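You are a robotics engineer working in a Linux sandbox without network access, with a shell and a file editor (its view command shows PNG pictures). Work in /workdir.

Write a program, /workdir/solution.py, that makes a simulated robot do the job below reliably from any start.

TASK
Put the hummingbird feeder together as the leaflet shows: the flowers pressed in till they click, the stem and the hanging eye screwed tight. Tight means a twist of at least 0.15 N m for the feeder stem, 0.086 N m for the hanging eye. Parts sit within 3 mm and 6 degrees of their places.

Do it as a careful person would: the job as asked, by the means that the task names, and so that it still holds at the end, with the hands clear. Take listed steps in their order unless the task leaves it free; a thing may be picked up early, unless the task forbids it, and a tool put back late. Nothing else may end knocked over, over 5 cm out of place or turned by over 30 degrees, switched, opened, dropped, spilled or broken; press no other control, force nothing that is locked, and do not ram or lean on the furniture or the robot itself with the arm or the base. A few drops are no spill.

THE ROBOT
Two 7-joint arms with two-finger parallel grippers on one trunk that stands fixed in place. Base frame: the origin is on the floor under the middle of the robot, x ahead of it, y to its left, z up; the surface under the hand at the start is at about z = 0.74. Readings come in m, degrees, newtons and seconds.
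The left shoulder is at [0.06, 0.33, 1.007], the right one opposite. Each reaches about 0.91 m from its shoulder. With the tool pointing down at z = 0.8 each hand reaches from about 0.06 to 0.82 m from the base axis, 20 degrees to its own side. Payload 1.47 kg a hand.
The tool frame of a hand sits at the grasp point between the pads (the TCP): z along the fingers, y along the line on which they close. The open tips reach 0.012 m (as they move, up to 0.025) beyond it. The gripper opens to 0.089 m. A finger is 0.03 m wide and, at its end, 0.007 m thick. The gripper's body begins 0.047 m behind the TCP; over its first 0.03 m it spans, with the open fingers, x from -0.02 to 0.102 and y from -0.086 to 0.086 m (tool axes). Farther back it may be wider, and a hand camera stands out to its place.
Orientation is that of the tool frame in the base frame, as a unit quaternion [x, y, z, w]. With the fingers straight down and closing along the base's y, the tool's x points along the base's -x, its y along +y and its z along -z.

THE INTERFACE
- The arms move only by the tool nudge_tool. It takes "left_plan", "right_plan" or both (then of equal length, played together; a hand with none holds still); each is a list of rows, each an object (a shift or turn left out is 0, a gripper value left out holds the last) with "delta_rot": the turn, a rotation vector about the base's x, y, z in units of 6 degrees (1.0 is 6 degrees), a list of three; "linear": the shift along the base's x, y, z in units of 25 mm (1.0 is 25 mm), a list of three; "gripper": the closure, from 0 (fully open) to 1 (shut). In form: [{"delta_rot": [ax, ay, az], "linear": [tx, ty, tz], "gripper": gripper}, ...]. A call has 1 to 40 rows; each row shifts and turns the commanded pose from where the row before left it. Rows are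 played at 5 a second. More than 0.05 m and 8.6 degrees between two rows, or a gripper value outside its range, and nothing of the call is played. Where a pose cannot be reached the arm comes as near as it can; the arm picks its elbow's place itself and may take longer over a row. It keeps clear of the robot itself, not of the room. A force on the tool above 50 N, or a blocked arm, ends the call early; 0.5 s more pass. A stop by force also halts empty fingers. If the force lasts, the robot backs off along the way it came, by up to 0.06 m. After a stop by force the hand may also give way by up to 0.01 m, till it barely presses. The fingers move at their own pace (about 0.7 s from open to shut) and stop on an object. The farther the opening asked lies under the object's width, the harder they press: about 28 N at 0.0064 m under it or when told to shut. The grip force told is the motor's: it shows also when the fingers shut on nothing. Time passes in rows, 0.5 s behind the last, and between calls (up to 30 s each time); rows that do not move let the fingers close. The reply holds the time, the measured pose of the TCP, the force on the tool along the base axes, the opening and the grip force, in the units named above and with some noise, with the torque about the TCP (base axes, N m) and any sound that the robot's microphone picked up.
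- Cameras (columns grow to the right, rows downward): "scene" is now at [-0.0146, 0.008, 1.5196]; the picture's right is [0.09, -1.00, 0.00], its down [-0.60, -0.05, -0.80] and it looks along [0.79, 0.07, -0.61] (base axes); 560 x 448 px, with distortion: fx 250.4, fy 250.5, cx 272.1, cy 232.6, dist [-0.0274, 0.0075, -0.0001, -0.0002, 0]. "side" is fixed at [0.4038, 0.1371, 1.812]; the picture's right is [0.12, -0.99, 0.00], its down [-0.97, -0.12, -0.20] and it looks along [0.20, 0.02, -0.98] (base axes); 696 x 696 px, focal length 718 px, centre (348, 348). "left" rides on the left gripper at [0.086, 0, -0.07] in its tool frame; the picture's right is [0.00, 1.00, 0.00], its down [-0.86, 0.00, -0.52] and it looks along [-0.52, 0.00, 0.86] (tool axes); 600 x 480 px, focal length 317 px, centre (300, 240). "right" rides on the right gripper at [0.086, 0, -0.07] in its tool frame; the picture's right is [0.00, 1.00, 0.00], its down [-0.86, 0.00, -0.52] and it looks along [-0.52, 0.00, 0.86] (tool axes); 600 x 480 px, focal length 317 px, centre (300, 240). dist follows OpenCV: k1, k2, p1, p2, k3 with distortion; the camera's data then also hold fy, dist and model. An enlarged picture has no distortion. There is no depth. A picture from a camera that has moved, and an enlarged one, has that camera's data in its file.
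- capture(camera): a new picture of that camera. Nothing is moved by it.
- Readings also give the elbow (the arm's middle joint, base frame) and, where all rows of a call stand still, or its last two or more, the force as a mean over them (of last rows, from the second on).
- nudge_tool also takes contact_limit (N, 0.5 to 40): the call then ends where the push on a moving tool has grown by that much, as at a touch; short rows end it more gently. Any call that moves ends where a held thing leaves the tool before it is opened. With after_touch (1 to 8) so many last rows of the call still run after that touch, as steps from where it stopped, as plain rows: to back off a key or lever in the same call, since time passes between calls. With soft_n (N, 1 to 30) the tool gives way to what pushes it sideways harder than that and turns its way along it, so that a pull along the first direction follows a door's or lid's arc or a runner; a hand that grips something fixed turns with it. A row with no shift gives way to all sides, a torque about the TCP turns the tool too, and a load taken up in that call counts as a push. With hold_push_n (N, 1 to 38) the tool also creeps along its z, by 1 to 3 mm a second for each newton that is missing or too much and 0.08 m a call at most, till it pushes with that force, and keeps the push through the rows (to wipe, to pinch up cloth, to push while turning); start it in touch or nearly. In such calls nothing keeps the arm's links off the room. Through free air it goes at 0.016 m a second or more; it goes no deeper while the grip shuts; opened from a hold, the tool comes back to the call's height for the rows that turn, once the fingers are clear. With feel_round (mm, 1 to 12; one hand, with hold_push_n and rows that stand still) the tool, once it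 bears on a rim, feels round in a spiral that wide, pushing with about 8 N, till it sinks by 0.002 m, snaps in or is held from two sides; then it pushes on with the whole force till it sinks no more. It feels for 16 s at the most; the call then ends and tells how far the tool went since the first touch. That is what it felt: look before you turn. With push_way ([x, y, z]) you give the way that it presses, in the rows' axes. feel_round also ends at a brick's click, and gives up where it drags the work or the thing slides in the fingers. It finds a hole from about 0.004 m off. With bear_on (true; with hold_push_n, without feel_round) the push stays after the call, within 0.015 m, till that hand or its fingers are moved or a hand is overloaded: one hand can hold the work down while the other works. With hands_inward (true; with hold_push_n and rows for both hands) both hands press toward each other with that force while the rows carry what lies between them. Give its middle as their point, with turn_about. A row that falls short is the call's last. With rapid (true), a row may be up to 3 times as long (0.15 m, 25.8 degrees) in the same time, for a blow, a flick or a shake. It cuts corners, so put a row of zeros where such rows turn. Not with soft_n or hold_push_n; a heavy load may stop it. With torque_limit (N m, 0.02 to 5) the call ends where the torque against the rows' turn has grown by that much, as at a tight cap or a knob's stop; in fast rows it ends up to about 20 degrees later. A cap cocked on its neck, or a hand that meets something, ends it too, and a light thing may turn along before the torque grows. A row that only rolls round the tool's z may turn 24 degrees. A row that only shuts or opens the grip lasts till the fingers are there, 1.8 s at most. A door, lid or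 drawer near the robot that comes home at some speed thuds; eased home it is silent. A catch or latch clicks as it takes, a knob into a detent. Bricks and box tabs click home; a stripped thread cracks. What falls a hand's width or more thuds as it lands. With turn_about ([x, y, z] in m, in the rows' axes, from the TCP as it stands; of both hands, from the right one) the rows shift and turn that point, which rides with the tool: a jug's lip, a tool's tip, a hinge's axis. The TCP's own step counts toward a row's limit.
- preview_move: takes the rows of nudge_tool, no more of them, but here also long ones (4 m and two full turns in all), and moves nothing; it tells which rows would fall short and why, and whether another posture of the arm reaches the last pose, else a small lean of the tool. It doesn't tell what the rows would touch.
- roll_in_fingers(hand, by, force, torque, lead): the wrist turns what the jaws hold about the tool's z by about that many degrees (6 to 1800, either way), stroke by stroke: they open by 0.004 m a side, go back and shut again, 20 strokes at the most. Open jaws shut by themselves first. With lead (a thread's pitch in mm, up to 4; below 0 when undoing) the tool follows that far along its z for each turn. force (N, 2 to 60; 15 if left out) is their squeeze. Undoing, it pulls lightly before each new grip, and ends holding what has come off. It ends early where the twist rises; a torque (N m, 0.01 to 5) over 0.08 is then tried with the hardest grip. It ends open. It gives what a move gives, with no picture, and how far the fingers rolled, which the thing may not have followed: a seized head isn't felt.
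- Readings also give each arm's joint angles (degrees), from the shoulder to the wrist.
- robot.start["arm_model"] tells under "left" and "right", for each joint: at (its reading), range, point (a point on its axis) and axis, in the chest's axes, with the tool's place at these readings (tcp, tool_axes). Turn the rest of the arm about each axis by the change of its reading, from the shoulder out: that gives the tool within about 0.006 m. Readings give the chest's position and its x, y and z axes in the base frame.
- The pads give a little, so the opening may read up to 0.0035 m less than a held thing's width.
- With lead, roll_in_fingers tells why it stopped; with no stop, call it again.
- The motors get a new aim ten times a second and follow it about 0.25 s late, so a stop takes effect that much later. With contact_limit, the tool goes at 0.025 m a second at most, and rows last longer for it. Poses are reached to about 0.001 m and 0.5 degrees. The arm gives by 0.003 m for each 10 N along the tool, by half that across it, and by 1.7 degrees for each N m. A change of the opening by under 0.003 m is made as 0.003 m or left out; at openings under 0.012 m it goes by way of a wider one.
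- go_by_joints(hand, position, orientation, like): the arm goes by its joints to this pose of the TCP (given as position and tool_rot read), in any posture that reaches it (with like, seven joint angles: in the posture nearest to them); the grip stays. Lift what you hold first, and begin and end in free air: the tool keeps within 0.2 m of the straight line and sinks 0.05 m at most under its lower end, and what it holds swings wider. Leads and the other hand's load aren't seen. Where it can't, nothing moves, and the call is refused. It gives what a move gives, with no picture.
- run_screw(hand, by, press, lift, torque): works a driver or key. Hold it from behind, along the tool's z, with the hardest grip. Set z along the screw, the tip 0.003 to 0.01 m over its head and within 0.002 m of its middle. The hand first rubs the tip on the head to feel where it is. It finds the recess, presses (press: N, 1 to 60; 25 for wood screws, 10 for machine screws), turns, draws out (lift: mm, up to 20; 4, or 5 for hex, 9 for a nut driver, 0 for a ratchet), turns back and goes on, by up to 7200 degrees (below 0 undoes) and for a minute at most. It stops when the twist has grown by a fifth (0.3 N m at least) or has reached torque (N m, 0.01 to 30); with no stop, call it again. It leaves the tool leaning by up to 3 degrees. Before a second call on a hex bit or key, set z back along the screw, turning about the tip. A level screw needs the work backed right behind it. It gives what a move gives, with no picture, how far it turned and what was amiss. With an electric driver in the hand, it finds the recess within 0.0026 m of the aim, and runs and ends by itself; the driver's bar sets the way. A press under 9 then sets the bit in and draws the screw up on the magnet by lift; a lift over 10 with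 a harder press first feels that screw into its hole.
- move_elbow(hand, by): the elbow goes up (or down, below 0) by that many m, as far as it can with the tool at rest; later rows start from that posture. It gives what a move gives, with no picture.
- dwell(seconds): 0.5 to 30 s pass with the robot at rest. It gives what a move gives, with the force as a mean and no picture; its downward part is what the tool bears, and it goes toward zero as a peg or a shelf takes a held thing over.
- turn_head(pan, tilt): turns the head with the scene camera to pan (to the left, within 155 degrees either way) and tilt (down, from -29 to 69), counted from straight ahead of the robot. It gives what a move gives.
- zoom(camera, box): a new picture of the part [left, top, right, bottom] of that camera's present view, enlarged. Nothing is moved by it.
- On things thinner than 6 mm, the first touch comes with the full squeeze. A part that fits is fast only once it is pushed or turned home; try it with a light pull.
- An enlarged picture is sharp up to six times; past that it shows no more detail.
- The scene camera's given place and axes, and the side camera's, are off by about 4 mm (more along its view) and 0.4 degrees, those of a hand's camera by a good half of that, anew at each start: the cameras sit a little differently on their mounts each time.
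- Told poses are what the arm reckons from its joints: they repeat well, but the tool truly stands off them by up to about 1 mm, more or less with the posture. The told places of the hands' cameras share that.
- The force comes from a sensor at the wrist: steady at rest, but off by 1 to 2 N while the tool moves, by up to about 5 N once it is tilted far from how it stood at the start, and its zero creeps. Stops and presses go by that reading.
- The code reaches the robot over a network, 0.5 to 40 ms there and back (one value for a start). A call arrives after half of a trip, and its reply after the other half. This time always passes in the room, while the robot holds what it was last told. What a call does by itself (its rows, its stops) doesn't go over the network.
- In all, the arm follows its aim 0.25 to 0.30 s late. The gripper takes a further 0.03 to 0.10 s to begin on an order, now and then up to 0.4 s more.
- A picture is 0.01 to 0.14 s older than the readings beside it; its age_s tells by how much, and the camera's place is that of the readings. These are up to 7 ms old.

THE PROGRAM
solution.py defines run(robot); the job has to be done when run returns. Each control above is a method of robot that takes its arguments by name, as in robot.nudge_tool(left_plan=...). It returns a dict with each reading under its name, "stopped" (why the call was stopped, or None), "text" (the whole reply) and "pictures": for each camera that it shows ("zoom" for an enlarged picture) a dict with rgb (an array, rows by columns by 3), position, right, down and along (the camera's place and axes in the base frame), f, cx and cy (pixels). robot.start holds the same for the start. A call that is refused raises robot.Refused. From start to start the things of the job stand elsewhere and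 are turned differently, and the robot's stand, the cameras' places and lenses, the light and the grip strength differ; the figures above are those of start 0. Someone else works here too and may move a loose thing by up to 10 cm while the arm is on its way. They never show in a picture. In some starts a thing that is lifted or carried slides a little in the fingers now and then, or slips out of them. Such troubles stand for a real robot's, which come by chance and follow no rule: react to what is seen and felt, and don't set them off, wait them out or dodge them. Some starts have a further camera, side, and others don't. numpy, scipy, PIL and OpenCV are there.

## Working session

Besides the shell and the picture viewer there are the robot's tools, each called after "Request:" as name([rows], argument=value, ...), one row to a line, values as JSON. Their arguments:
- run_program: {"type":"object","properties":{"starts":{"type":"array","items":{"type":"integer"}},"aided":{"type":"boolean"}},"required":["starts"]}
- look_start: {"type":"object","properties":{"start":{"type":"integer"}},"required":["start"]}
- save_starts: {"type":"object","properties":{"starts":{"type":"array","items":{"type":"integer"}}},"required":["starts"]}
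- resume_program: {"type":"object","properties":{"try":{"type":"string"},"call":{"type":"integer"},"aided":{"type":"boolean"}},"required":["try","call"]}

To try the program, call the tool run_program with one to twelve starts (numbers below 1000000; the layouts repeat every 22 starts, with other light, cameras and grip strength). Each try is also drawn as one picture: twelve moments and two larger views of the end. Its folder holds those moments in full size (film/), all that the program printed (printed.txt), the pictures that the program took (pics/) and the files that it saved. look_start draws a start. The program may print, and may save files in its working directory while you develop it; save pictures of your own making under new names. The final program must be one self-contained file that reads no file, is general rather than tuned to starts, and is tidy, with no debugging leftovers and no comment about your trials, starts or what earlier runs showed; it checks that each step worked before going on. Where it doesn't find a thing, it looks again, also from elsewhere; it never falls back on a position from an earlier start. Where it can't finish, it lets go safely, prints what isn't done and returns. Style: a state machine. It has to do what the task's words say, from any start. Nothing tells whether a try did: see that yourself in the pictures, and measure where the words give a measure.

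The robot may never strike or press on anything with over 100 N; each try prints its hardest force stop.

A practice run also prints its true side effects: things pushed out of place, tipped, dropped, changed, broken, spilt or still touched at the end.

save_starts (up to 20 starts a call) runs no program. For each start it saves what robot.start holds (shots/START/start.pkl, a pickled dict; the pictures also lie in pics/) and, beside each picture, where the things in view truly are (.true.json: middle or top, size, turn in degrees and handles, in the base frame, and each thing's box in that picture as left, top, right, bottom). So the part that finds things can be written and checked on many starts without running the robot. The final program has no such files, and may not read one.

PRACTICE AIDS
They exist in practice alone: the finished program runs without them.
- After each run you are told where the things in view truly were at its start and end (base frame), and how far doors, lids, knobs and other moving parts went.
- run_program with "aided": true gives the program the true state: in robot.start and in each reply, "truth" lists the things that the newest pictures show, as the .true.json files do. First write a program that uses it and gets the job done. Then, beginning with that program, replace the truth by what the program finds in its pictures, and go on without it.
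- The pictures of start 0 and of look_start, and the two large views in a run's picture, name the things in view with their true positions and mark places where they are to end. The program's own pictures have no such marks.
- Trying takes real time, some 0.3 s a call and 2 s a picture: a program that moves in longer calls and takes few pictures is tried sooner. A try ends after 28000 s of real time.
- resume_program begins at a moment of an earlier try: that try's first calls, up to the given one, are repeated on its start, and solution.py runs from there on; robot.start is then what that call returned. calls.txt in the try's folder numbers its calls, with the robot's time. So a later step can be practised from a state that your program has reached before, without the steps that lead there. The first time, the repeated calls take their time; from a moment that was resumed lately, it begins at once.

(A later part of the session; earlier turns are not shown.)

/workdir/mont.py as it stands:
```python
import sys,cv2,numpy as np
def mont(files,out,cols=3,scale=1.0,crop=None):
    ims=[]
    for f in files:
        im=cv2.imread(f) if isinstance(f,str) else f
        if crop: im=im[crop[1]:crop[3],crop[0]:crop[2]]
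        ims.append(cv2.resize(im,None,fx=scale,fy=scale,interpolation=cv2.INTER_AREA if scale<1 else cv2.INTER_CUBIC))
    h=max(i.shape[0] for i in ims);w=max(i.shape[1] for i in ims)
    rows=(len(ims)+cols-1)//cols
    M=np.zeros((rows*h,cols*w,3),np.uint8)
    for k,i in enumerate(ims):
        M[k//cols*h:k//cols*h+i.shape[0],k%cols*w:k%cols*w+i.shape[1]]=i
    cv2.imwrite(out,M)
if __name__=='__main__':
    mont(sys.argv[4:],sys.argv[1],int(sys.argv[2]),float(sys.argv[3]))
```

```bash
cd /workdir; cat dev/job.py dev/hooks.py
```

```text
# ---------------------------------------------------------------- The job

class State(Enum):
    SURVEY = auto()
    LOCATE = auto()
    CHOOSE = auto()
    SEARCH = auto()
    STUDY = auto()
    DRAW = auto()
    APPROACH = auto()
    GRIP = auto()
    SET_DOWN = auto()
    AIM = auto()
    INSERT = auto()
    PRESS = auto()
    SCREW = auto()
    RELEASE = auto()
    CHECK = auto()
    RECOVER = auto()
    DONE = auto()
    STUCK = auto()


SETBACKS_PER_STEP = 10
STATES_PER_STEP = 160
FEEDER_RANGE = 0.655
LOOKOUTS = [np.array([x, y, TABLE]) for x in (0.62, 0.84) for y in (0.1, -0.15, 0.38)]
PECKS = ([np.zeros(3)], [np.zeros(3), *circle(1.6 * MM, 6)], [np.zeros(3), *circle(1.6 * MM, 6), *circle(3.2 * MM, 11)])
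GIVE = 0.3 * MM
SLIDE = (2, 2, 2, 1.5, 1.5, 1.5)


class Job:
    """The state machine. Each state is the method of its name and returns the next state."""

    def __init__(self, robot):
        readings = dict(robot.start)
        self.robot, self.head = robot, Head(robot)
        self.arms = [Arm(robot, readings, side) for side in ("left", "right")]
        self.ground, self.table = np.full(GRID.shape[:2], TABLE + 0.11, np.float32), None
        self.feeder, self.loose, self.strays, self.suspect, self.lookouts = None, [], [], None, []
        self.move = self.held = self.gripped = self.hindered = None
        self.aims, self.clicked, self.drawn = 0, False, False

    def run(self):
        state, step, states, setbacks = State.SURVEY, 0, 0, 0
        while state not in (State.DONE, State.STUCK):
            if len(STEPS) - len(self.steps_left) > step:
                step, states, setbacks = step + 1, 0, 0
            states += 1
            note(state.name)  #D
            try:
                state = getattr(self, state.name.lower())()
            except (Setback, self.robot.Refused) as trouble:
                print(f"Setback in {state.name}: {trouble}")
                state, setbacks = State.RECOVER, setbacks + 1
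            if setbacks > SETBACKS_PER_STEP or states > STATES_PER_STEP:
                state = State.STUCK
        if state is State.STUCK:
            self.let_go()
        print("Not done: " + ", ".join(kind.name for kind in self.steps_left) if self.steps_left
              else "The feeder is assembled.")

    # ------------------------------------------------------------ What is known

    @property
    def steps_left(self):
        return STEPS[len(self.feeder.fitted) if self.feeder else 0:]

    @property
    def kind(self):
        return self.steps_left[0]

    @property
    def things(self):
        return self.loose + (self.feeder.parts if self.feeder else [])

    def relief(self, without=None):
        return Relief(self.ground, [part for part in self.things if part is not without])

    def loose_of(self, kind):
        return [part for part in self.loose if part.shape is kind.shape]

    def missing(self, kind):
        return self.steps_left.count(kind) - len(self.loose_of(kind))

    def take_stock(self, view):
        """Notes the loose parts that stand upright in the view, and patches that may be the next part, fallen over."""
        view.explain(self.things, 7.5 * MM)
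        on_block = np.abs(self.ground - TABLE - BLOCK_HEIGHT) < MM
        for kind in (COVER, MOAT, FLOWER, STEM, EYE, SEAL):
            height, region = (TABLE + BLOCK_HEIGHT - COVER_TOP, on_block) if kind is FLOWER else (TABLE, self.table)
            for _ in range(self.missing(kind)):
                part = view.find(kind.shape, height, region)
                if part and self.suspect is not None and apart(part.middle, self.suspect) < 0.03:
                    self.strays.append(part.middle)
                elif part:
                    self.loose.append(part)
        if self.steps_left:
            shape, relief = self.kind.shape, self.relief()
            least = 0.2 * np.prod(np.sort(np.ptp(shape.corners, axis=0))[:2]) / CELL ** 2
            spots = [relief.meets(view, blob.mean(axis=0), 12 * MM) for blob in blobs(view.unexplained[shape.tint])
                     if len(blob) > least]
            self.strays += [spot for spot in spots if grown(self.table, -15 * MM)[cells(spot)]][:4]
        note('stock', [(NAME[p.shape], p.at, round(p.likeness, 2) if hasattr(p, 'likeness') else 0) for p in self.loose], self.strays)  #D

    def sight_feeder(self, view):
        """Looks for the feeder in the view; where it is not as known, it has to be measured anew."""
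        if self.feeder and self.feeder.fitted:
            seen = view.find(COVER.shape, TABLE + COVER.seat, self.table)
        else:
            seen = view.find(CONE, TABLE, self.table)
        if seen and not self.feeder:
            self.feeder = Feeder(seen.at)
        elif seen and apart(seen.at, self.feeder.at) > 6 * MM:
            self.feeder.move_to(seen.at)
            self.feeder.measured = False
        return seen and seen.at

    def measure_feeder(self, arm):
        feeder = self.feeder
        if feeder.fitted:
            feeder.measure_cover(arm.look(feeder.part(COVER).corners, 10 * MM), arm.fingers)
        else:
            for shape, margin in ((CONE, 22 * MM), (POST, 6 * MM)):
                part = replace(feeder.frame, shape=shape)
                part, support = align([arm.look(part.corners, margin)], part, (8, 8, 0, 0, 0, 0), [arm.fingers], margin)
                note('basin', part.at, support)  #D
                if support < SOUND_FIT:
                    raise Setback("the basin's post is not where it was")
                feeder.move_to(part.at)
        feeder.measured = True
        note('feeder', feeder.at, feeder.frame.yaw, versus(feeder.frame, 'basin'))  #D

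    def sense_held(self, picture):
        """Measures how the part sits in the fingers now."""
        pose, fingers = self.move.arm.pose, [self.move.arm.fingers]
        was = self.held.carried_by(pose)
        part, support = align([picture], was, (1.5, 1.5, 0, 0, 0, 0), fingers, 6 * MM)
        note('held', (part.at - was.at) @ pose.axes / MM, support)  #D
        if support < SOUND_FIT or apart(part.at, was.at) > 0.8 * MM:
            part, support = align([picture], was, SLIDE, fingers, 8 * MM)
            if support < SOUND_FIT:
                pivot = self.held.place(UP * self.move.kind.grip)
                swung = [Part(was.shape, pivot + turn_y(angle) @ (self.held.at - pivot), turn_y(angle) @ self.held.axes)
                         for angle in range(-90, 91, 10)]
                part, support = align_best([picture], [one.carried_by(pose) for one in swung], ANY_POSE, fingers)
            if support < SOUND_FIT:
                raise Setback(f"the {self.move.kind.name} is not to be seen in the fingers")
            part = part.moved(pose.axes @ self.gripped)
            note('slid', (part.at - was.at) @ pose.axes / MM, part.axes[:, 2] @ pose.axes - was.axes[:, 2] @ pose.axes, support)  #D
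        self.held = part.seen_from(pose)
        note('held is', versus(part, self.move.kind.name))  #D

    def is_holding(self):
        return self.held is not None and self.move.arm.gap > 3 * MM

    # ------------------------------------------------------------ Moving

    def park(self, but=None):
        for arm in self.arms:
            if arm is not but and np.linalg.norm(arm.at - PARKED[arm.side].at) > 10 * MM:
                arm.travel(PARKED[arm.side], self.relief())

    def go(self, arm, pose, gap):
        """Brings an empty hand to the pose, with the other one out of the way."""
        self.park(but=arm)
        if abs(arm.gap - gap) > 3 * MM:
            arm.open(gap)
        if np.linalg.norm(arm.at - pose.at) < 15 * MM and arm.pose.swing(pose) < 20:
            arm.follow([pose])
        else:
            arm.travel(pose, self.relief())
        if arm.camera_offset is None:
            arm.calibrate()
            arm.open(gap)

    def close_on(self, move):
        """Lowers the open hand from where it hovers and shuts it on the part."""
        arm, kind = move.arm, move.kind
        arm.settle(np.r_[move.grip.at[:2], arm.at[2]])
        for limit in (4, 7):
            if arm.at[2] > move.grip.at[2] + 2 * MM:
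                arm.shift(UP * (move.grip.at[2] - arm.at[2]), 4 * MM, 1, contact_limit=limit)
        if arm.at[2] > move.grip.at[2] + 3 * MM:
            raise Setback(f"the fingers met something on their way to the {kind.name}")
        arm.settle(move.grip.at)
        arm.open(kind.span - 2.5 * MM if kind is SEAL else 0)
        note('gap', arm.gap, arm.reading('grip_force'), arm.reading('contact_force'))  #D
        if not (3 * MM if kind is EYE else kind.span - 7 * MM) < arm.gap < kind.span + 3 * MM:
            raise Setback(f"the fingers did not shut on the {kind.name}")

    def open_and_rise(self):
        arm, kind = self.move.arm, self.move.kind
        self.held = None
        arm.open(max(arm.gap, kind.span) + 8 * MM)
        rise = np.ptp(kind.shape.corners[:, 2]) - kind.floor + 20 * MM
        arm.follow([arm.within_reach(arm.pose.moved(UP * rise))], 0.015)

    def push_down(self, force):
        """Bears down on the feeder. The arm sags outward under the load, so the hand draws inward meanwhile."""
        arm = self.move.arm
        inward = -toward(arm.heading(arm.at)) * force * 0.125 * MM
        return arm.play([row(inward / 8)] * 8, hold_push_n=force, push_way=[0, 0, -1])

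    def ease_off(self, force):
        arm = self.move.arm
        arm.shift(force * (UP * GIVE + toward(arm.heading(arm.at)) * 0.125 * MM))

    def let_go(self):
        """Puts down whatever is held, right where it is, and takes the hands away."""
        try:
            if self.is_holding():
                self.move.arm.shift(UP * (TABLE - self.move.arm.at[2]), 4 * MM, contact_limit=4)
            if self.move:
                self.open_and_rise()
            self.park()
        except (Setback, self.robot.Refused) as trouble:
            print(f"The hands could not withdraw fully: {trouble}")

    # ------------------------------------------------------------ States: finding and choosing

    def survey(self):
        self.park()
        view = self.head.look()
        self.ground, self.table = view.ground()
        self.loose, self.strays, self.lookouts, self.move = [], [], list(LOOKOUTS), None
        self.sighted = self.sight_feeder(view)
        self.take_stock(view)
        if not self.feeder:
            return State.SEARCH
        return State.LOCATE if self.sighted is not None and not self.feeder.measured else State.CHOOSE

    def locate(self):
        """Measures the feeder from close by, which also tells how far off the head camera is."""
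        top = max(part.corners[:, 2].max() for part in self.feeder.parts)
        arm, poses = viewpoints(self.arms[:1], np.r_[self.feeder.at[:2], top], 0.135, self.relief())
        self.go(arm, poses[0], FULL_GAP)
        self.measure_feeder(arm)
        if self.sighted is not None:
            self.head.offset[:2] += (self.feeder.at - self.sighted)[:2]
        note('head offset', self.head.offset)  #D
        return State.SURVEY

    def choose(self):
        if not self.steps_left:
            return State.DONE
        kind = self.kind
        if self.missing(kind) and self.strays:
            return State.STUDY
        if not self.loose_of(kind):
            return State.SEARCH
        if self.feeder.fitted and apart(self.feeder.at, SHOULDER["left"]) > FEEDER_RANGE and not self.drawn:
            return State.DRAW
        parts = sorted(self.loose_of(kind), key=lambda part: apart(part.at, SHOULDER["left"]) - part.tilt)
        for part in parts:
            relief = self.relief(without=part)
            self.move = (plan_move(self.arms, kind, part, relief, seats=self.feeder.seats(kind))
                         or plan_move(self.arms, kind, part, relief, table=self.table))
            if self.move:
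                note('move', kind.name, self.move.arm.side, self.move.grip, self.move.goal, bool(self.move.seat))  #D
                return State.APPROACH
        if self.feeder.fitted and apart(parts[0].middle, self.feeder.at) < 0.17:
            self.hindered = parts[0].middle
            return State.DRAW
        self.suspect = parts[0].middle
        raise Setback(f"there is no way to take the {kind.name}")

    def search(self):
        """Looks over the table with the hand cameras for what the head camera does not show."""
        if not self.lookouts:
            raise Setback(f"the {self.kind.name if self.feeder else 'basin'} is nowhere to be seen")
        arm, poses = viewpoints(self.arms, self.lookouts.pop(0), 0.3, self.relief())
        self.go(arm, poses[0], FULL_GAP)
        view = Overhead([arm.look(GRID[::40, ::40].reshape(-1, 3), 0)])
        if not self.feeder:
            self.sight_feeder(view)
            return State.LOCATE if self.feeder else State.SEARCH
        self.take_stock(view)
        return State.CHOOSE

    def study(self):
        """Finds out from two viewpoints whether a stray patch is the next part, and how it lies."""
        kind, spot, pictures = self.kind, self.strays.pop(0), []
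        arm, poses = viewpoints(self.arms, spot, 0.28 if kind is COVER else 0.18, self.relief(), (-0.045, 0.045))
        for pose in poses:
            self.go(arm, pose, FULL_GAP)
            pictures.append(arm.look(spot[None], np.ptp(kind.shape.corners, axis=0).max() / 2 + 0.045))
        part, support = any_pose(pictures, kind.shape, spot, self.things)
        note('study', spot, support, part and (part.at, part.tilt, bearing(part.axes[:, 2]), versus(part, kind.name)))  #D
        if support >= SOUND_FIT:
            self.loose.append(part)
        self.suspect = None
        return State.CHOOSE

    def draw(self):
        """Slides the feeder to where the left hand reaches it better, or away from a part that it hinders."""
        kind = next(kind for kind in (MOAT, STEM, COVER) if kind not in self.steps_left)
        part, avoid = self.feeder.part(kind), self.hindered
        self.drawn, self.hindered = True, None
        shift = better_place(self.feeder.at, self.table, Relief(self.ground, self.loose), avoid) - self.feeder.at
        relief = Relief(self.ground, [thing for thing in self.things if thing.shape is not kind.shape])
        ways = grips(self.arms[:1], kind, part, 0, False, relief)
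        note('draw', shift)  #D
        if not ways or not shift.any():
            return State.CHOOSE
        arm, grip = ways[0]
        self.move = Move(kind, arm, part, grip, grip.moved(shift))
        self.go(arm, self.move.hover, kind.span + PLAY)
        self.close_on(self.move)
        self.feeder.measured = False
        arm.follow([self.move.goal], 6 * MM)
        self.feeder.move_to(self.feeder.at + shift)
        self.open_and_rise()
        self.measure_feeder(arm)
        return State.SURVEY

    # ------------------------------------------------------------ States: taking and carrying

    def approach(self):
        move, part, kind = self.move, self.move.part, self.move.kind
        self.go(move.arm, move.hover, kind.span + PLAY)
        picture = move.arm.look(part.corners, 14 * MM)
        guesses = spins_of(part) if part.tilt < NEARLY_UPRIGHT else [part]
        seen, support = align_best([picture], guesses, UPRIGHT, [move.arm.fingers], 12 * MM)
        note('look', (seen.middle - part.middle) / MM, support, versus(seen, kind.name))  #D
        if support < SOUND_FIT:
            self.suspect = part.middle
            raise Setback(f"the {kind.name} is not as it was seen")
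        self.loose[self.loose.index(part)] = move.part = seen
        turned = kind is EYE and abs(seen.axes[:, 0] @ part.axes[:, 1]) > 0.07
        if turned or apart(seen.middle, part.middle) > 2 * MM:
            return State.CHOOSE
        move.grip = move.grip.moved(seen.middle - part.middle)
        return State.GRIP

    def grip(self):
        move, arm, kind = self.move, self.move.arm, self.move.kind
        self.close_on(move)
        pose, part = arm.pose, move.part
        part = part.moved(pose.axes[:, 1] * (pose.axes[:, 1] @ (pose.at - part.place(UP * kind.grip))))
        if kind is SEAL:
            squeeze = np.eye(3) - np.outer(*[pose.axes[:, 1] @ part.axes] * 2) * (1 - arm.gap / kind.span)
            part = replace(part, shape=Shape("dark", kind.shape.bodies[0] @ squeeze))
        picture = arm.look(part.corners, 8 * MM)
        guesses = spins_of(part) if kind is FLOWER else [part]
        part, support = align_best([picture], guesses, (2, 2, 0, 0, 0, 5), [arm.fingers], 5 * MM)
        note('gripped', part.seen_from(pose).at / MM, support, versus(part, kind.name))  #D
        if support < SOUND_FIT:
            raise Setback(f"the {kind.name} is not between the fingers")
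        self.gripped = (part.middle - align([picture], part, SLIDE, [arm.fingers], 2 * MM)[0].middle) @ pose.axes
        note('bias', self.gripped / MM)  #D
        self.held, self.aims, self.clicked = part.seen_from(pose), 0, False
        self.loose.remove(move.part)
        if move.seat and apart(part.at, move.seat.at) < 4 * MM and part.at[2] < TABLE + kind.rest + 3 * MM:
            return self.fastening()
        arm.follow([pose.moved(UP * 20 * MM)], 0.01)
        return State.AIM if move.seat else State.SET_DOWN

    def set_down(self):
        move, arm = self.move, self.move.arm
        planned = move.part.seen_from(move.grip).carried_by(move.goal)
        arm.travel(arm.within_reach(move.goal.moved(UP * 20 * MM)), self.relief(), self.held)
        if planned.tilt < NEARLY_UPRIGHT and move.goal is not move.grip:
            self.sense_held(arm.look(self.held.carried_by(arm.pose).corners, 12 * MM))
            arm.follow([holding(self.held, planned.at + UP * 10 * MM, move.goal.yaw)])
        above = self.held.carried_by(arm.pose).corners[:, 2].min() - planned.corners[:, 2].min()
        arm.shift(-UP * (above + 4 * MM), 2 * MM, contact_limit=2.5)
        note('set down', (self.held.carried_by(arm.pose).at - planned.at) / MM)  #D
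        self.loose.append(planned)
        self.open_and_rise()
        return State.SURVEY

    def aim(self):
        """Holds the part just short of its seat, and measures both in one picture."""
        move, arm, kind = self.move, self.move.arm, self.move.kind
        if self.aims == len(PECKS):
            raise Setback(f"the {kind.name} does not go in")
        back = 0 if kind is COVER else (kind.span / 2 + 2 * MM) * toward(move.goal.yaw)
        foot = np.r_[move.seat.at[:2], TABLE + max(kind.entry + 14 * MM, 0.09 * (kind is COVER))] - back
        arm.travel(arm.within_reach(holding(self.held, foot, move.goal.yaw)), self.relief(), self.held)
        target = self.feeder.target(kind, move.seat)
        picture = arm.look(np.vstack([self.held.carried_by(arm.pose).corners, target.corners]), 10 * MM)
        self.sense_held(picture)
        if kind is not COVER:
            others = [arm.fingers, self.held.carried_by(arm.pose)]
            seen, support = align([picture], target, (5, 5, 0, 0, 0, 0), others, 8 * MM)
            note('target', (seen.at - target.at) / MM, support)  #D
            if support < SOUND_FIT:
                raise Setback(f"the place for the {kind.name} is not where it was")
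            move.seat = move.seat.moved(seen.at - target.at)
            self.feeder.move_to(self.feeder.at + seen.at - target.at)
        self.aims += 1
        return State.INSERT

    # ------------------------------------------------------------ States: fitting

    def insert(self):
        move, arm, kind = self.move, self.move.arm, self.move.kind
        for aside in PECKS[self.aims - 1]:
            above = holding(self.held, np.r_[move.seat.at[:2], TABLE + kind.entry + 4 * MM] + aside, move.goal.yaw)
            arm.follow([replace(above, at=np.r_[above.at[:2], arm.at[2]]), above], 0.01)
            arm.settle(above.at)
            rest = above.at[2] - 4 * MM - kind.entry + kind.rest
            for limit in (3, 6):
                reply = arm.shift(UP * (rest - 6 * MM - arm.at[2]), 2.5 * MM, contact_limit=limit)
                self.clicked |= "snap" in reply.get("heard", "")
                note('down', aside / MM, (arm.at[2] - rest) / MM, arm.reading('contact_force'), bool(reply['stopped']), reply.get('heard'))  #D
                if not self.is_holding() or not (reply["stopped"] or self.clicked):
                    raise Setback(f"the {kind.name} met nothing where the feeder should be")
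                if arm.at[2] < rest + 3 * MM:
                    return self.fastening()
            arm.shift(UP * (above.at[2] - arm.at[2]), 5 * MM)
        return State.AIM

    def fastening(self):
        self.held, kind = None, self.move.kind
        return State.SCREW if kind.twist else State.PRESS if kind is FLOWER else State.RELEASE

    def press(self):
        for force in (18, 26, 36):
            if not self.clicked:
                self.clicked = "snap" in self.push_down(force).get("heard", "")
                note('press', force, self.clicked, self.move.arm.reading('contact_force'), self.move.arm.at)  #D
                self.ease_off(force)
        return State.RELEASE

    def screw(self):
        """Turns the part down in half turns, then tightens it while bearing down so that the basin cannot follow."""
        arm, kind = self.move.arm, self.move.kind
        axis, end, turned = arm.at, arm.heading(arm.at) - 90, 0.0
        while turned < 2400:
            if arm.pose.yaw < end + 30:
                arm.open(kind.span + PLAY)
                arm.roll(180)
                arm.settle(axis - UP * min(turned / 360 * 1.5 * MM, kind.rest - kind.seat))
                arm.open(0)
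            yaw = arm.pose.yaw
            arm.play([row()] * 3, hold_push_n=3)
            stopped = arm.roll(end - yaw, 15, hold_push_n=3, torque_limit=0.065)["stopped"]
            note('stroke', turned + yaw - arm.pose.yaw, arm.at, arm.reading('contact_force'), arm.reading('torque'), bool(stopped))  #D
            if stopped and self.tighten():
                return State.RELEASE
            turned += max(yaw - arm.pose.yaw, 30)
        raise Setback(f"the {kind.name} does not get tight")

    def tighten(self):
        arm, twists = self.move.arm, []
        self.push_down(16)
        while len(twists) < 14 and not (twists and twists[-1] >= self.move.kind.twist):
            arm.play([row(turn=-3 * UP), row(), row()])
            twists.append(float(arm.reading("torque")[2]))
        note('twists', twists, arm.reading('contact_force'))  #D
        self.ease_off(16)
        return twists[-1] >= self.move.kind.twist

    def release(self):
        self.open_and_rise()
        return State.CHECK

    def check(self):
        """Counts the part as fitted only when it is seen in its seat."""
        move, arm, kind = self.move, self.move.arm, self.move.kind
        seat = min(self.feeder.seats(kind), key=lambda one: apart(one.at, move.seat.at)).seen_from(self.feeder.frame)
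        self.feeder.fitted.append(seat)
        try:
            self.measure_feeder(arm)
            part = self.feeder.target(kind, None) if kind is COVER else seat.carried_by(self.feeder.frame)
            picture = arm.look(part.corners, 8 * MM)
            seen, support = align_best([picture], spins_of(part), (0.5, 0.5, 2, 0, 0, 5), [arm.fingers], 5 * MM)
            note('check', (seen.at - part.at) / MM, support)  #D
            if support < SOUND_FIT or np.linalg.norm(seen.at - part.at) > (4.5 if self.clicked else 2.8) * MM:
                raise Setback(f"the {kind.name} is not in its seat")
        except Setback:
            self.feeder.fitted.remove(seat)
            raise
        self.drawn = False
        return State.SURVEY

    def recover(self):
        """Brings a held part back to where it was taken, or else frees the hand, and starts the step afresh."""
        if self.feeder:
            self.feeder.measured = False
        if self.is_holding():
            self.move.goal, self.move.seat = self.move.grip, None
            return State.SET_DOWN
        if self.move:
            self.open_and_rise()
        return State.SURVEY


def run(robot):
    Job(robot).run()


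import pickle, sys, time, traceback
np.set_printoptions(precision=4,suppress=True,linewidth=250)
NAME={k.shape:k.name for k in STEPS}
class Logged:
    me=None
    def __init__(s, robot):
        s._r = robot; s.start = dict(robot.start); s.Refused = robot.Refused; s.log = []; s.n = 0; s.truth=[]; s.t=0; s.tag=None; Logged.me=s
    def __getattr__(s, name):
        def f(**k):
            fr = sys._getframe(1); st = []
            while fr and len(st) < 8: st.append(fr.f_code.co_name); fr = fr.f_back
            r = getattr(s._r, name)(**k); s.n += 1; s.t=r.get('t',s.t)
            if r.get('truth'): s.truth=r['truth']
            e = {a: b for a, b in r.items() if a != 'pictures'}
            e.update(call=name, args=k, stack=st, n=s.n, tag=s.tag)
            s.log.append(e)
            return r
        return f
    def save(s): pickle.dump(s.log, open('log.pkl', 'wb'))
def fmt(x):
    if isinstance(x,(float,np.floating)): return f'{x:.3f}' if abs(x)<2 else f'{x:.1f}'
    if isinstance(x,np.ndarray): return '['+' '.join(f'{v:.4f}' if .4<np.abs(x).max()<1.1 and x.size==3 and .7<x[2]<1.1 else f'{v:.2f}' if np.abs(x).max()>.1 else f'{v:.3f}' for v in x.ravel())+']'
    if isinstance(x,Pose): return f'<{fmt(x.at)} y{x.yaw:.0f} l{x.lean:.0f}>'
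    if isinstance(x,(list,tuple)): return '('+' '.join(fmt(v) for v in x)+')'
    return str(x)
def note(*a):
    L=Logged.me
    if len(a)==1 and a[0].isupper(): L.tag=a[0]; print(f'{a[0]} n={L.n} t={L.t:.0f}')
    else: print('    ',*[fmt(x) for x in a])
def versus(part,name):
    ts=[t for t in Logged.me.truth if t['name'].endswith(name.split()[-1])]
    if not ts: return ''
    c=part.corners; mid=(c.min(0)+c.max(0))/2
    t=min(ts,key=lambda t:apart(t['centre'],mid)); ref=part.at if part.tilt<4 else mid
    return f"vs[{(ref[0]-t['centre'][0])*1e3:.1f} {(ref[1]-t['centre'][1])*1e3:.1f} {(c[:,2].min()-t['foot_top_z'][0])*1e3:.1f} tilt {part.tilt:.0f}/{t['tilt']}]"
def experiment(r): Job(r).run()
def run(robot):
    r=Logged(robot)
    try: experiment(r)
    except Exception: print(traceback.format_exc())
    finally: r.save()
    print(' '*2500)
```

```bash
cd /workdir; cat dev/t11.py dev/dv.py dev/util.py dev/mt.py dev/lg.py; ls data data/s22 | head -60; ls runs
```

```text
from dv import *
import time
class FakeArm(Arm):
    def __init__(s,side): s.side=side
    def can_follow(s,poses): return True
arms=[FakeArm('left'),FakeArm('right')]
dirs=[f'data/s{s}' for s in (22,23,28,30,32,33,35,36,37,39,41,43)]+[f'data/a{s}' for s in (2,3,4,5,7,9,12,16)]
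for d in dirs:
    I=index(d); t0=time.time()
    V=Overhead([Picture(load(e['file'])) for e in I[1:3]]); ground,table=V.ground()
    fd=Feeder(V.find(CONE,TABLE,table).at); loose=[]
    for k in (COVER,MOAT,*[FLOWER]*6,STEM,EYE,SEAL): loose.append(V.find(k.shape,TABLE+.006*(k is FLOWER),table))
    out=f'{d} {apart(fd.at,SHOULDER["left"]):.3f}'
    for k in STEPS:
        if fd.fitted and apart(fd.at,SHOULDER['left'])>.655:
            p=better_place(fd.at,table,Relief(ground,loose)); out+=f' draw{(p-fd.at)[:2]}'; fd.move_to(p)
        part=min((p for p in loose if p.shape is k.shape),key=lambda p:apart(p.at,SHOULDER['left'])); loose.remove(part)
        R=Relief(ground,loose+fd.parts)
        for hop in range(3):
            m=plan_move(arms,k,part,R,seats=fd.seats(k)) or plan_move(arms,k,part,R,table=table)
            if m is None: out+=f' NO {k.name}'; break
            out+=f" {k.name.split()[-1][:3]}:{m.arm.side[0]}{m.grip.lean}"+('' if m.seat else '>')
            if m.seat: break
            part=part.seen_from(m.grip).carried_by(m.goal); out+=f'{part.at[:2]}'
        fd.fitted.append((m.seat if m and m.seat else fd.seats(k)[0]).seen_from(fd.frame))
    print(out,'%.0fs'%(time.time()-t0))
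import sys; sys.path.insert(0,'/workdir/dev')
from mt import *
for m in ('base0','shapes','vision','world','motion','plan'): exec(compile(open(f'/workdir/dev/{m}.py').read(),f'dev/{m}.py','exec'))
np.set_printoptions(precision=2,suppress=True,linewidth=200)
def tool(e,p):
    A=np.c_[p['right'],p['down'],p['along']]
    s,c=np.sin(np.radians(CAMT)),np.cos(np.radians(CAMT))
    T=A@np.array([[0,1,0],[-c,0,-s],[-s,0,c]])
    return np.array(e['rd'][e['camera']+'_position']),T
CAMT=31.15
def draw(P,parts,others=(),im=None,k=1,gamma=1):
    if im is None:
        im=cv2.resize(P.rgb[...,::-1],None,fx=k,fy=k,interpolation=cv2.INTER_CUBIC); im=(255*(im/255.)**gamma).astype(np.uint8)
    for part in parts:
        X,n,o=P.edges(part,[q for q in list(parts)+list(others) if q is not part])
        for u,oo in zip((P.project(X)+.5)*k-.5,o): cv2.circle(im,tuple(np.round(u*8).astype(int)),6,(255,255,0) if oo else (255,0,255),-1,cv2.LINE_AA,3)
    return im
def rect(P,origin,a,b,ar,br,res=12,grid=5,gamma=.6):
    "plane origin + s*a (right) + t*b (up), ranges in mm"
    s=np.arange(ar[0],ar[1],1/res);t=np.arange(br[1],br[0],-1/res)
    X=origin+s[None,:,None]*MM*np.array(a)+t[:,None,None]*MM*np.array(b)
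    im=cv2.remap(P.rgb[...,::-1].copy(),P.project(X).astype(np.float32),None,cv2.INTER_CUBIC); im=(255*(im/255.)**gamma).astype(np.uint8); o=im.copy()
    for g in range(-300,300,grid):
        x=int(round((g-ar[0])*res));y=int(round((br[1]-g)*res))
        cv2.line(o,(x,0),(x,9999),(255,255,255),1);cv2.line(o,(0,y),(9999,y),(255,255,255),1)
        cv2.putText(im,str(g),(x-8,28),0,.35,(255,0,0),1);cv2.putText(im,str(g),(0,y+4),0,.35,(255,0,0),1)
    return cv2.addWeighted(im,.75,o,.25,0)
from scipy.spatial import cKDTree
def residuals(P,part,others,span=0):
    X,n,o=P.edges(part,others); u=P.project(X); step=max(span*P.scale(part.at)/24,.5,P.focal/2000)
    S=P.evidence(part.shape.tint,u,n,o,step); pull=S**2*np.exp(-.5*(TAPS/3)**2)+1e-12
    f=pull@TAPS/pull.sum(1)
    for _ in range(2):
        pull=S**2*np.exp(-.5*((TAPS-f[:,None])/2)**2)+1e-12; f=pull@TAPS/pull.sum(1)
    w=pull.max(1)/(pull.max(1)+.01)/(1+(f/2.5)**2)**2
    return X,n,f,w,step
def tune(build,x,cases,rounds=6,sig=1.,span=0):
    "cases: dict(P,part,slack,others,arg)"
    x=np.array(x,float); x0=x.copy(); sig=np.broadcast_to(sig,x.shape)
    for it in range(rounds):
        H=np.diag(1/sig**2)*10; g=-H@(x-x0); qs=[]; cache={}
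        for c in cases:
            key=c.get('arg')
            if key not in cache: cache[key]=(build(x,key),[build(x+1e-4*e,key) for e in np.eye(len(x))])
            sh,ds=cache[key]; P=c['P']
            part,q=align([P],replace(c['part'],shape=sh),c['slack'],c.get('others',()),c.get('search',.006)); c['fit']=part; c['q']=q; qs.append(q)
            X,n,f,w,step=residuals(P,part,c.get('others',()),span if it<rounds-2 else 0)
            if len(X)<8: continue
            idx=cKDTree(sh.points).query((X-part.at)@part.axes)[1]; u=P.project(X)
            A=np.array([np.sum((P.project(X+(d.points[idx]-sh.points[idx])@part.axes.T*1e3)-u)*n,1)*10/step if len(d.points)==len(sh.points) else 0*f for d in ds]).T
            mv=[MM*a+0*X for a in np.eye(3)]+[np.radians(1)*np.cross(a,X-X.mean(0)) for a in np.eye(3)]
            B=np.array([np.sum((P.project(X+m/10)-u)*n,1)*10/step for m in mv]).T
            w=w*min(1,60/len(w))/2; sl=np.maximum(c['slack'],1e-4)
            K=np.linalg.inv((B.T*w)@B+np.diag(1/sl**2)); AB=(A.T*w)@B
            H+=(A.T*w)@A-AB@K@AB.T; g+=(A.T*w)@f-AB@K@((B.T*w)@f)
        x=x+np.linalg.solve(H,g); print(it,'q %.2f'%np.mean(qs),x)
    print('sd',np.sqrt(np.diag(np.linalg.inv(H))))
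    return x
import json,cv2,numpy as np,sys
sys.path.insert(0,'/workdir')
from mont import mont
def load(f):
    f=f.replace('.png','').replace('.json','')
    p=json.load(open(f+'.json'))
    for k in('position','right','down','along'): p[k]=np.array(p[k])
    p['rgb']=cv2.imread(f+'.png')[...,::-1].copy()
    return p
def proj(p,X):
    d=np.array(X)-np.array(p['position'])
    z=d@np.array(p['along'])
    return np.stack([p['cx']+p['f']*(d@np.array(p['right']))/z, p['cy']+p['f']*(d@np.array(p['down']))/z],-1)
def sideview(p,xy,half,z0,z1,res=6,grid=5):
    c=np.array([*xy,0.]);d=c-p['position'];d[2]=0;d/=np.linalg.norm(d);e=np.array([d[1],-d[0],0])
    a=np.arange(-half,half,1/res);z=np.arange(z1,z0,-1/res)
    X=c+a[None,:,None]*e/1000+(0.74+z[:,None,None]/1000)*np.array([0,0,1])
    uv=proj(p,X).astype(np.float32)
    im=cv2.remap(p['rgb'][...,::-1].copy(),uv[...,0],uv[...,1],cv2.INTER_CUBIC)
    o=im.copy()
    for g in range(-200,200,grid):
        x=int((g+half)*res);y=int((z1-g)*res)
        cv2.line(o,(x,0),(x,9999),(255,255,255),1);cv2.line(o,(0,y),(9999,y),(255,255,255),1)
    im=cv2.addWeighted(im,.75,o,.25,0)
    for g in range(-200,200,10):
        x=int((g+half)*res);y=int((z1-g)*res)
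        cv2.putText(im,str(g),(x-8,12),0,.4,(255,0,0),1);cv2.putText(im,str(g),(0,y+4),0,.4,(255,0,0),1)
    return im
def topview(p,xy,z,half,res=6,grid=5):
    a=np.arange(-half,half,1/res)/1000
    X=np.stack(np.broadcast_arrays(xy[0]-a[:,None],xy[1]-a[None,:],z),-1)
    uv=proj(p,X).astype(np.float32)
    im=cv2.remap(p['rgb'][...,::-1].copy(),uv[...,0],uv[...,1],cv2.INTER_CUBIC)
    if grid:
        o=im.copy()
        for g in range(-200,200,grid):
            x=int((g+half)*res)
            cv2.line(o,(x,0),(x,9999),(255,255,255),1);cv2.line(o,(0,x),(9999,x),(255,255,255),1)
        im=cv2.addWeighted(im,.8,o,.2,0)
    return im
import glob,pickle,os
def index(d):
    L=pickle.load(open(d+'/log.pkl','rb'))
    fs=sorted((f for f in glob.glob(d+'/pics/*.png') if not os.path.basename(f).startswith('000')),key=lambda f:int(os.path.basename(f).split('_')[0]))
    out=[];rd={};i=0
    for e in L:
        rd.update({k:v for k,v in e.items() if k.startswith(('left_','right_'))})
        if e['call'] in('capture','zoom'):
            if i<len(fs): out.append(dict(file=fs[i],tag=e['tag'],n=e['n'],camera=e['args']['camera'],truth=e.get('truth',[]),rd=dict(rd),args=e['args']))
            i+=1
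    return out
from scipy.spatial.transform import Rotation as Rot
def calibrated(p,x):
    p=dict(p); A=np.c_[p['right'],p['down'],p['along']]
    p['position']=p['position']+A@x[:3]*1e-3
    A=A@Rot.from_rotvec(x[3:6],degrees=True).as_matrix()
    p['right'],p['down'],p['along']=A.T; return p
def onplane(p,uv,z):
    uv=np.array(uv,float); d=p['along']+(uv[...,:1]-p['cx'])/p['f']*p['right']+(uv[...,1:]-p['cy'])/p['f']*p['down']
    return p['position']+d*((z-p['position'][2])/d[...,2:])
import sys; sys.path.insert(0,'/workdir/dev')
from util import *
def sheet(items,out,cols=4,scale=.7):
    ims=[]
    for im,label in items:
        im=cv2.resize(im,None,fx=scale,fy=scale,interpolation=cv2.INTER_AREA).copy()
        cv2.putText(im,label,(4,14),0,.45,(255,255,255),3);cv2.putText(im,label,(4,14),0,.45,(0,0,0),1); ims.append(im)
    h=max(i.shape[0] for i in ims);w=max(i.shape[1] for i in ims);rows=(len(ims)+cols-1)//cols
    S=np.zeros((rows*h,cols*w,3),np.uint8)
    for k,i in enumerate(ims): S[k//cols*h:k//cols*h+i.shape[0],k%cols*w:k%cols*w+i.shape[1]]=i
    cv2.imwrite(out,S)
if __name__=='__main__':
    I=index(sys.argv[1]); a,b=int(sys.argv[2]),int(sys.argv[3])
    sheet([(cv2.imread(e['file']),f"{k} {e['tag']} {e['camera']}") for k,e in list(enumerate(I))[a:b]],'v/m.png',int(sys.argv[4]) if len(sys.argv)>4 else 4,float(sys.argv[5]) if len(sys.argv)>5 else .7)
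import pickle,sys,numpy as np
L=pickle.load(open(sys.argv[1]+'/log.pkl','rb')); a,b=int(sys.argv[2]),int(sys.argv[3]); names=sys.argv[4:]
for e in L:
    if a<=e['n']<=b:
        k=e['args']; h='right' if 'right_plan' in k else 'left'; pl=k.get(h+'_plan')
        s=''
        if pl:
            d=np.sum([r.get('linear',[0,0,0]) for r in pl],0)*25; w=np.sum([r.get('delta_rot',[0,0,0]) for r in pl],0)*6
            s=f"{h[0]} n{len(pl)} d{np.round(d,1).tolist()} w{round(w[2])} "+(f"g{pl[0]['gripper']:.2f}" if 'gripper' in pl[0] else '')+str({x:y for x,y in k.items() if 'plan' not in x} or '')
            s+=f" t{e['t']} p{e[h+'_position']} F{e[h+'_contact_force']} Tz{e[h+'_torque'][2]} gap{e[h+'_finger_gap']} {e.get('heard','')} {(e['stopped'] or '')[:60]}"
        else: s=e['call']+' '+str(e['tag'])
        tr=[(t['centre'],t['yaw'],t['tilt']) for t in e.get('truth',[]) for n in names if t['name'].endswith(n)]
        print(e['n'],e['stack'][min(3,len(e['stack'])-1)] if pl else e['stack'][1],s,tr or '')
data:
a12
a16
a2
a3
a4
a5
a7
a9
cal.pkl
off.pkl
s22
s23
s28
s30
s32
s33
s35
s36
s37
s39
s41
s43

data/s22:
log.pkl
pics
003_start1
004_start1
005_start1
006_start1
007_start1
008_start1
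009_start1
010_start1
011_start5
012_start0
012_start1
012_start6
012_start8
013_start12
013_start16
013_start2
013_start3
013_start4
013_start5
013_start7
013_start9
014_start22
014_start23
014_start28
014_start30
014_start32
014_start33
014_start35
014_start36
014_start37
014_start39
014_start41
014_start43
015_start1
```

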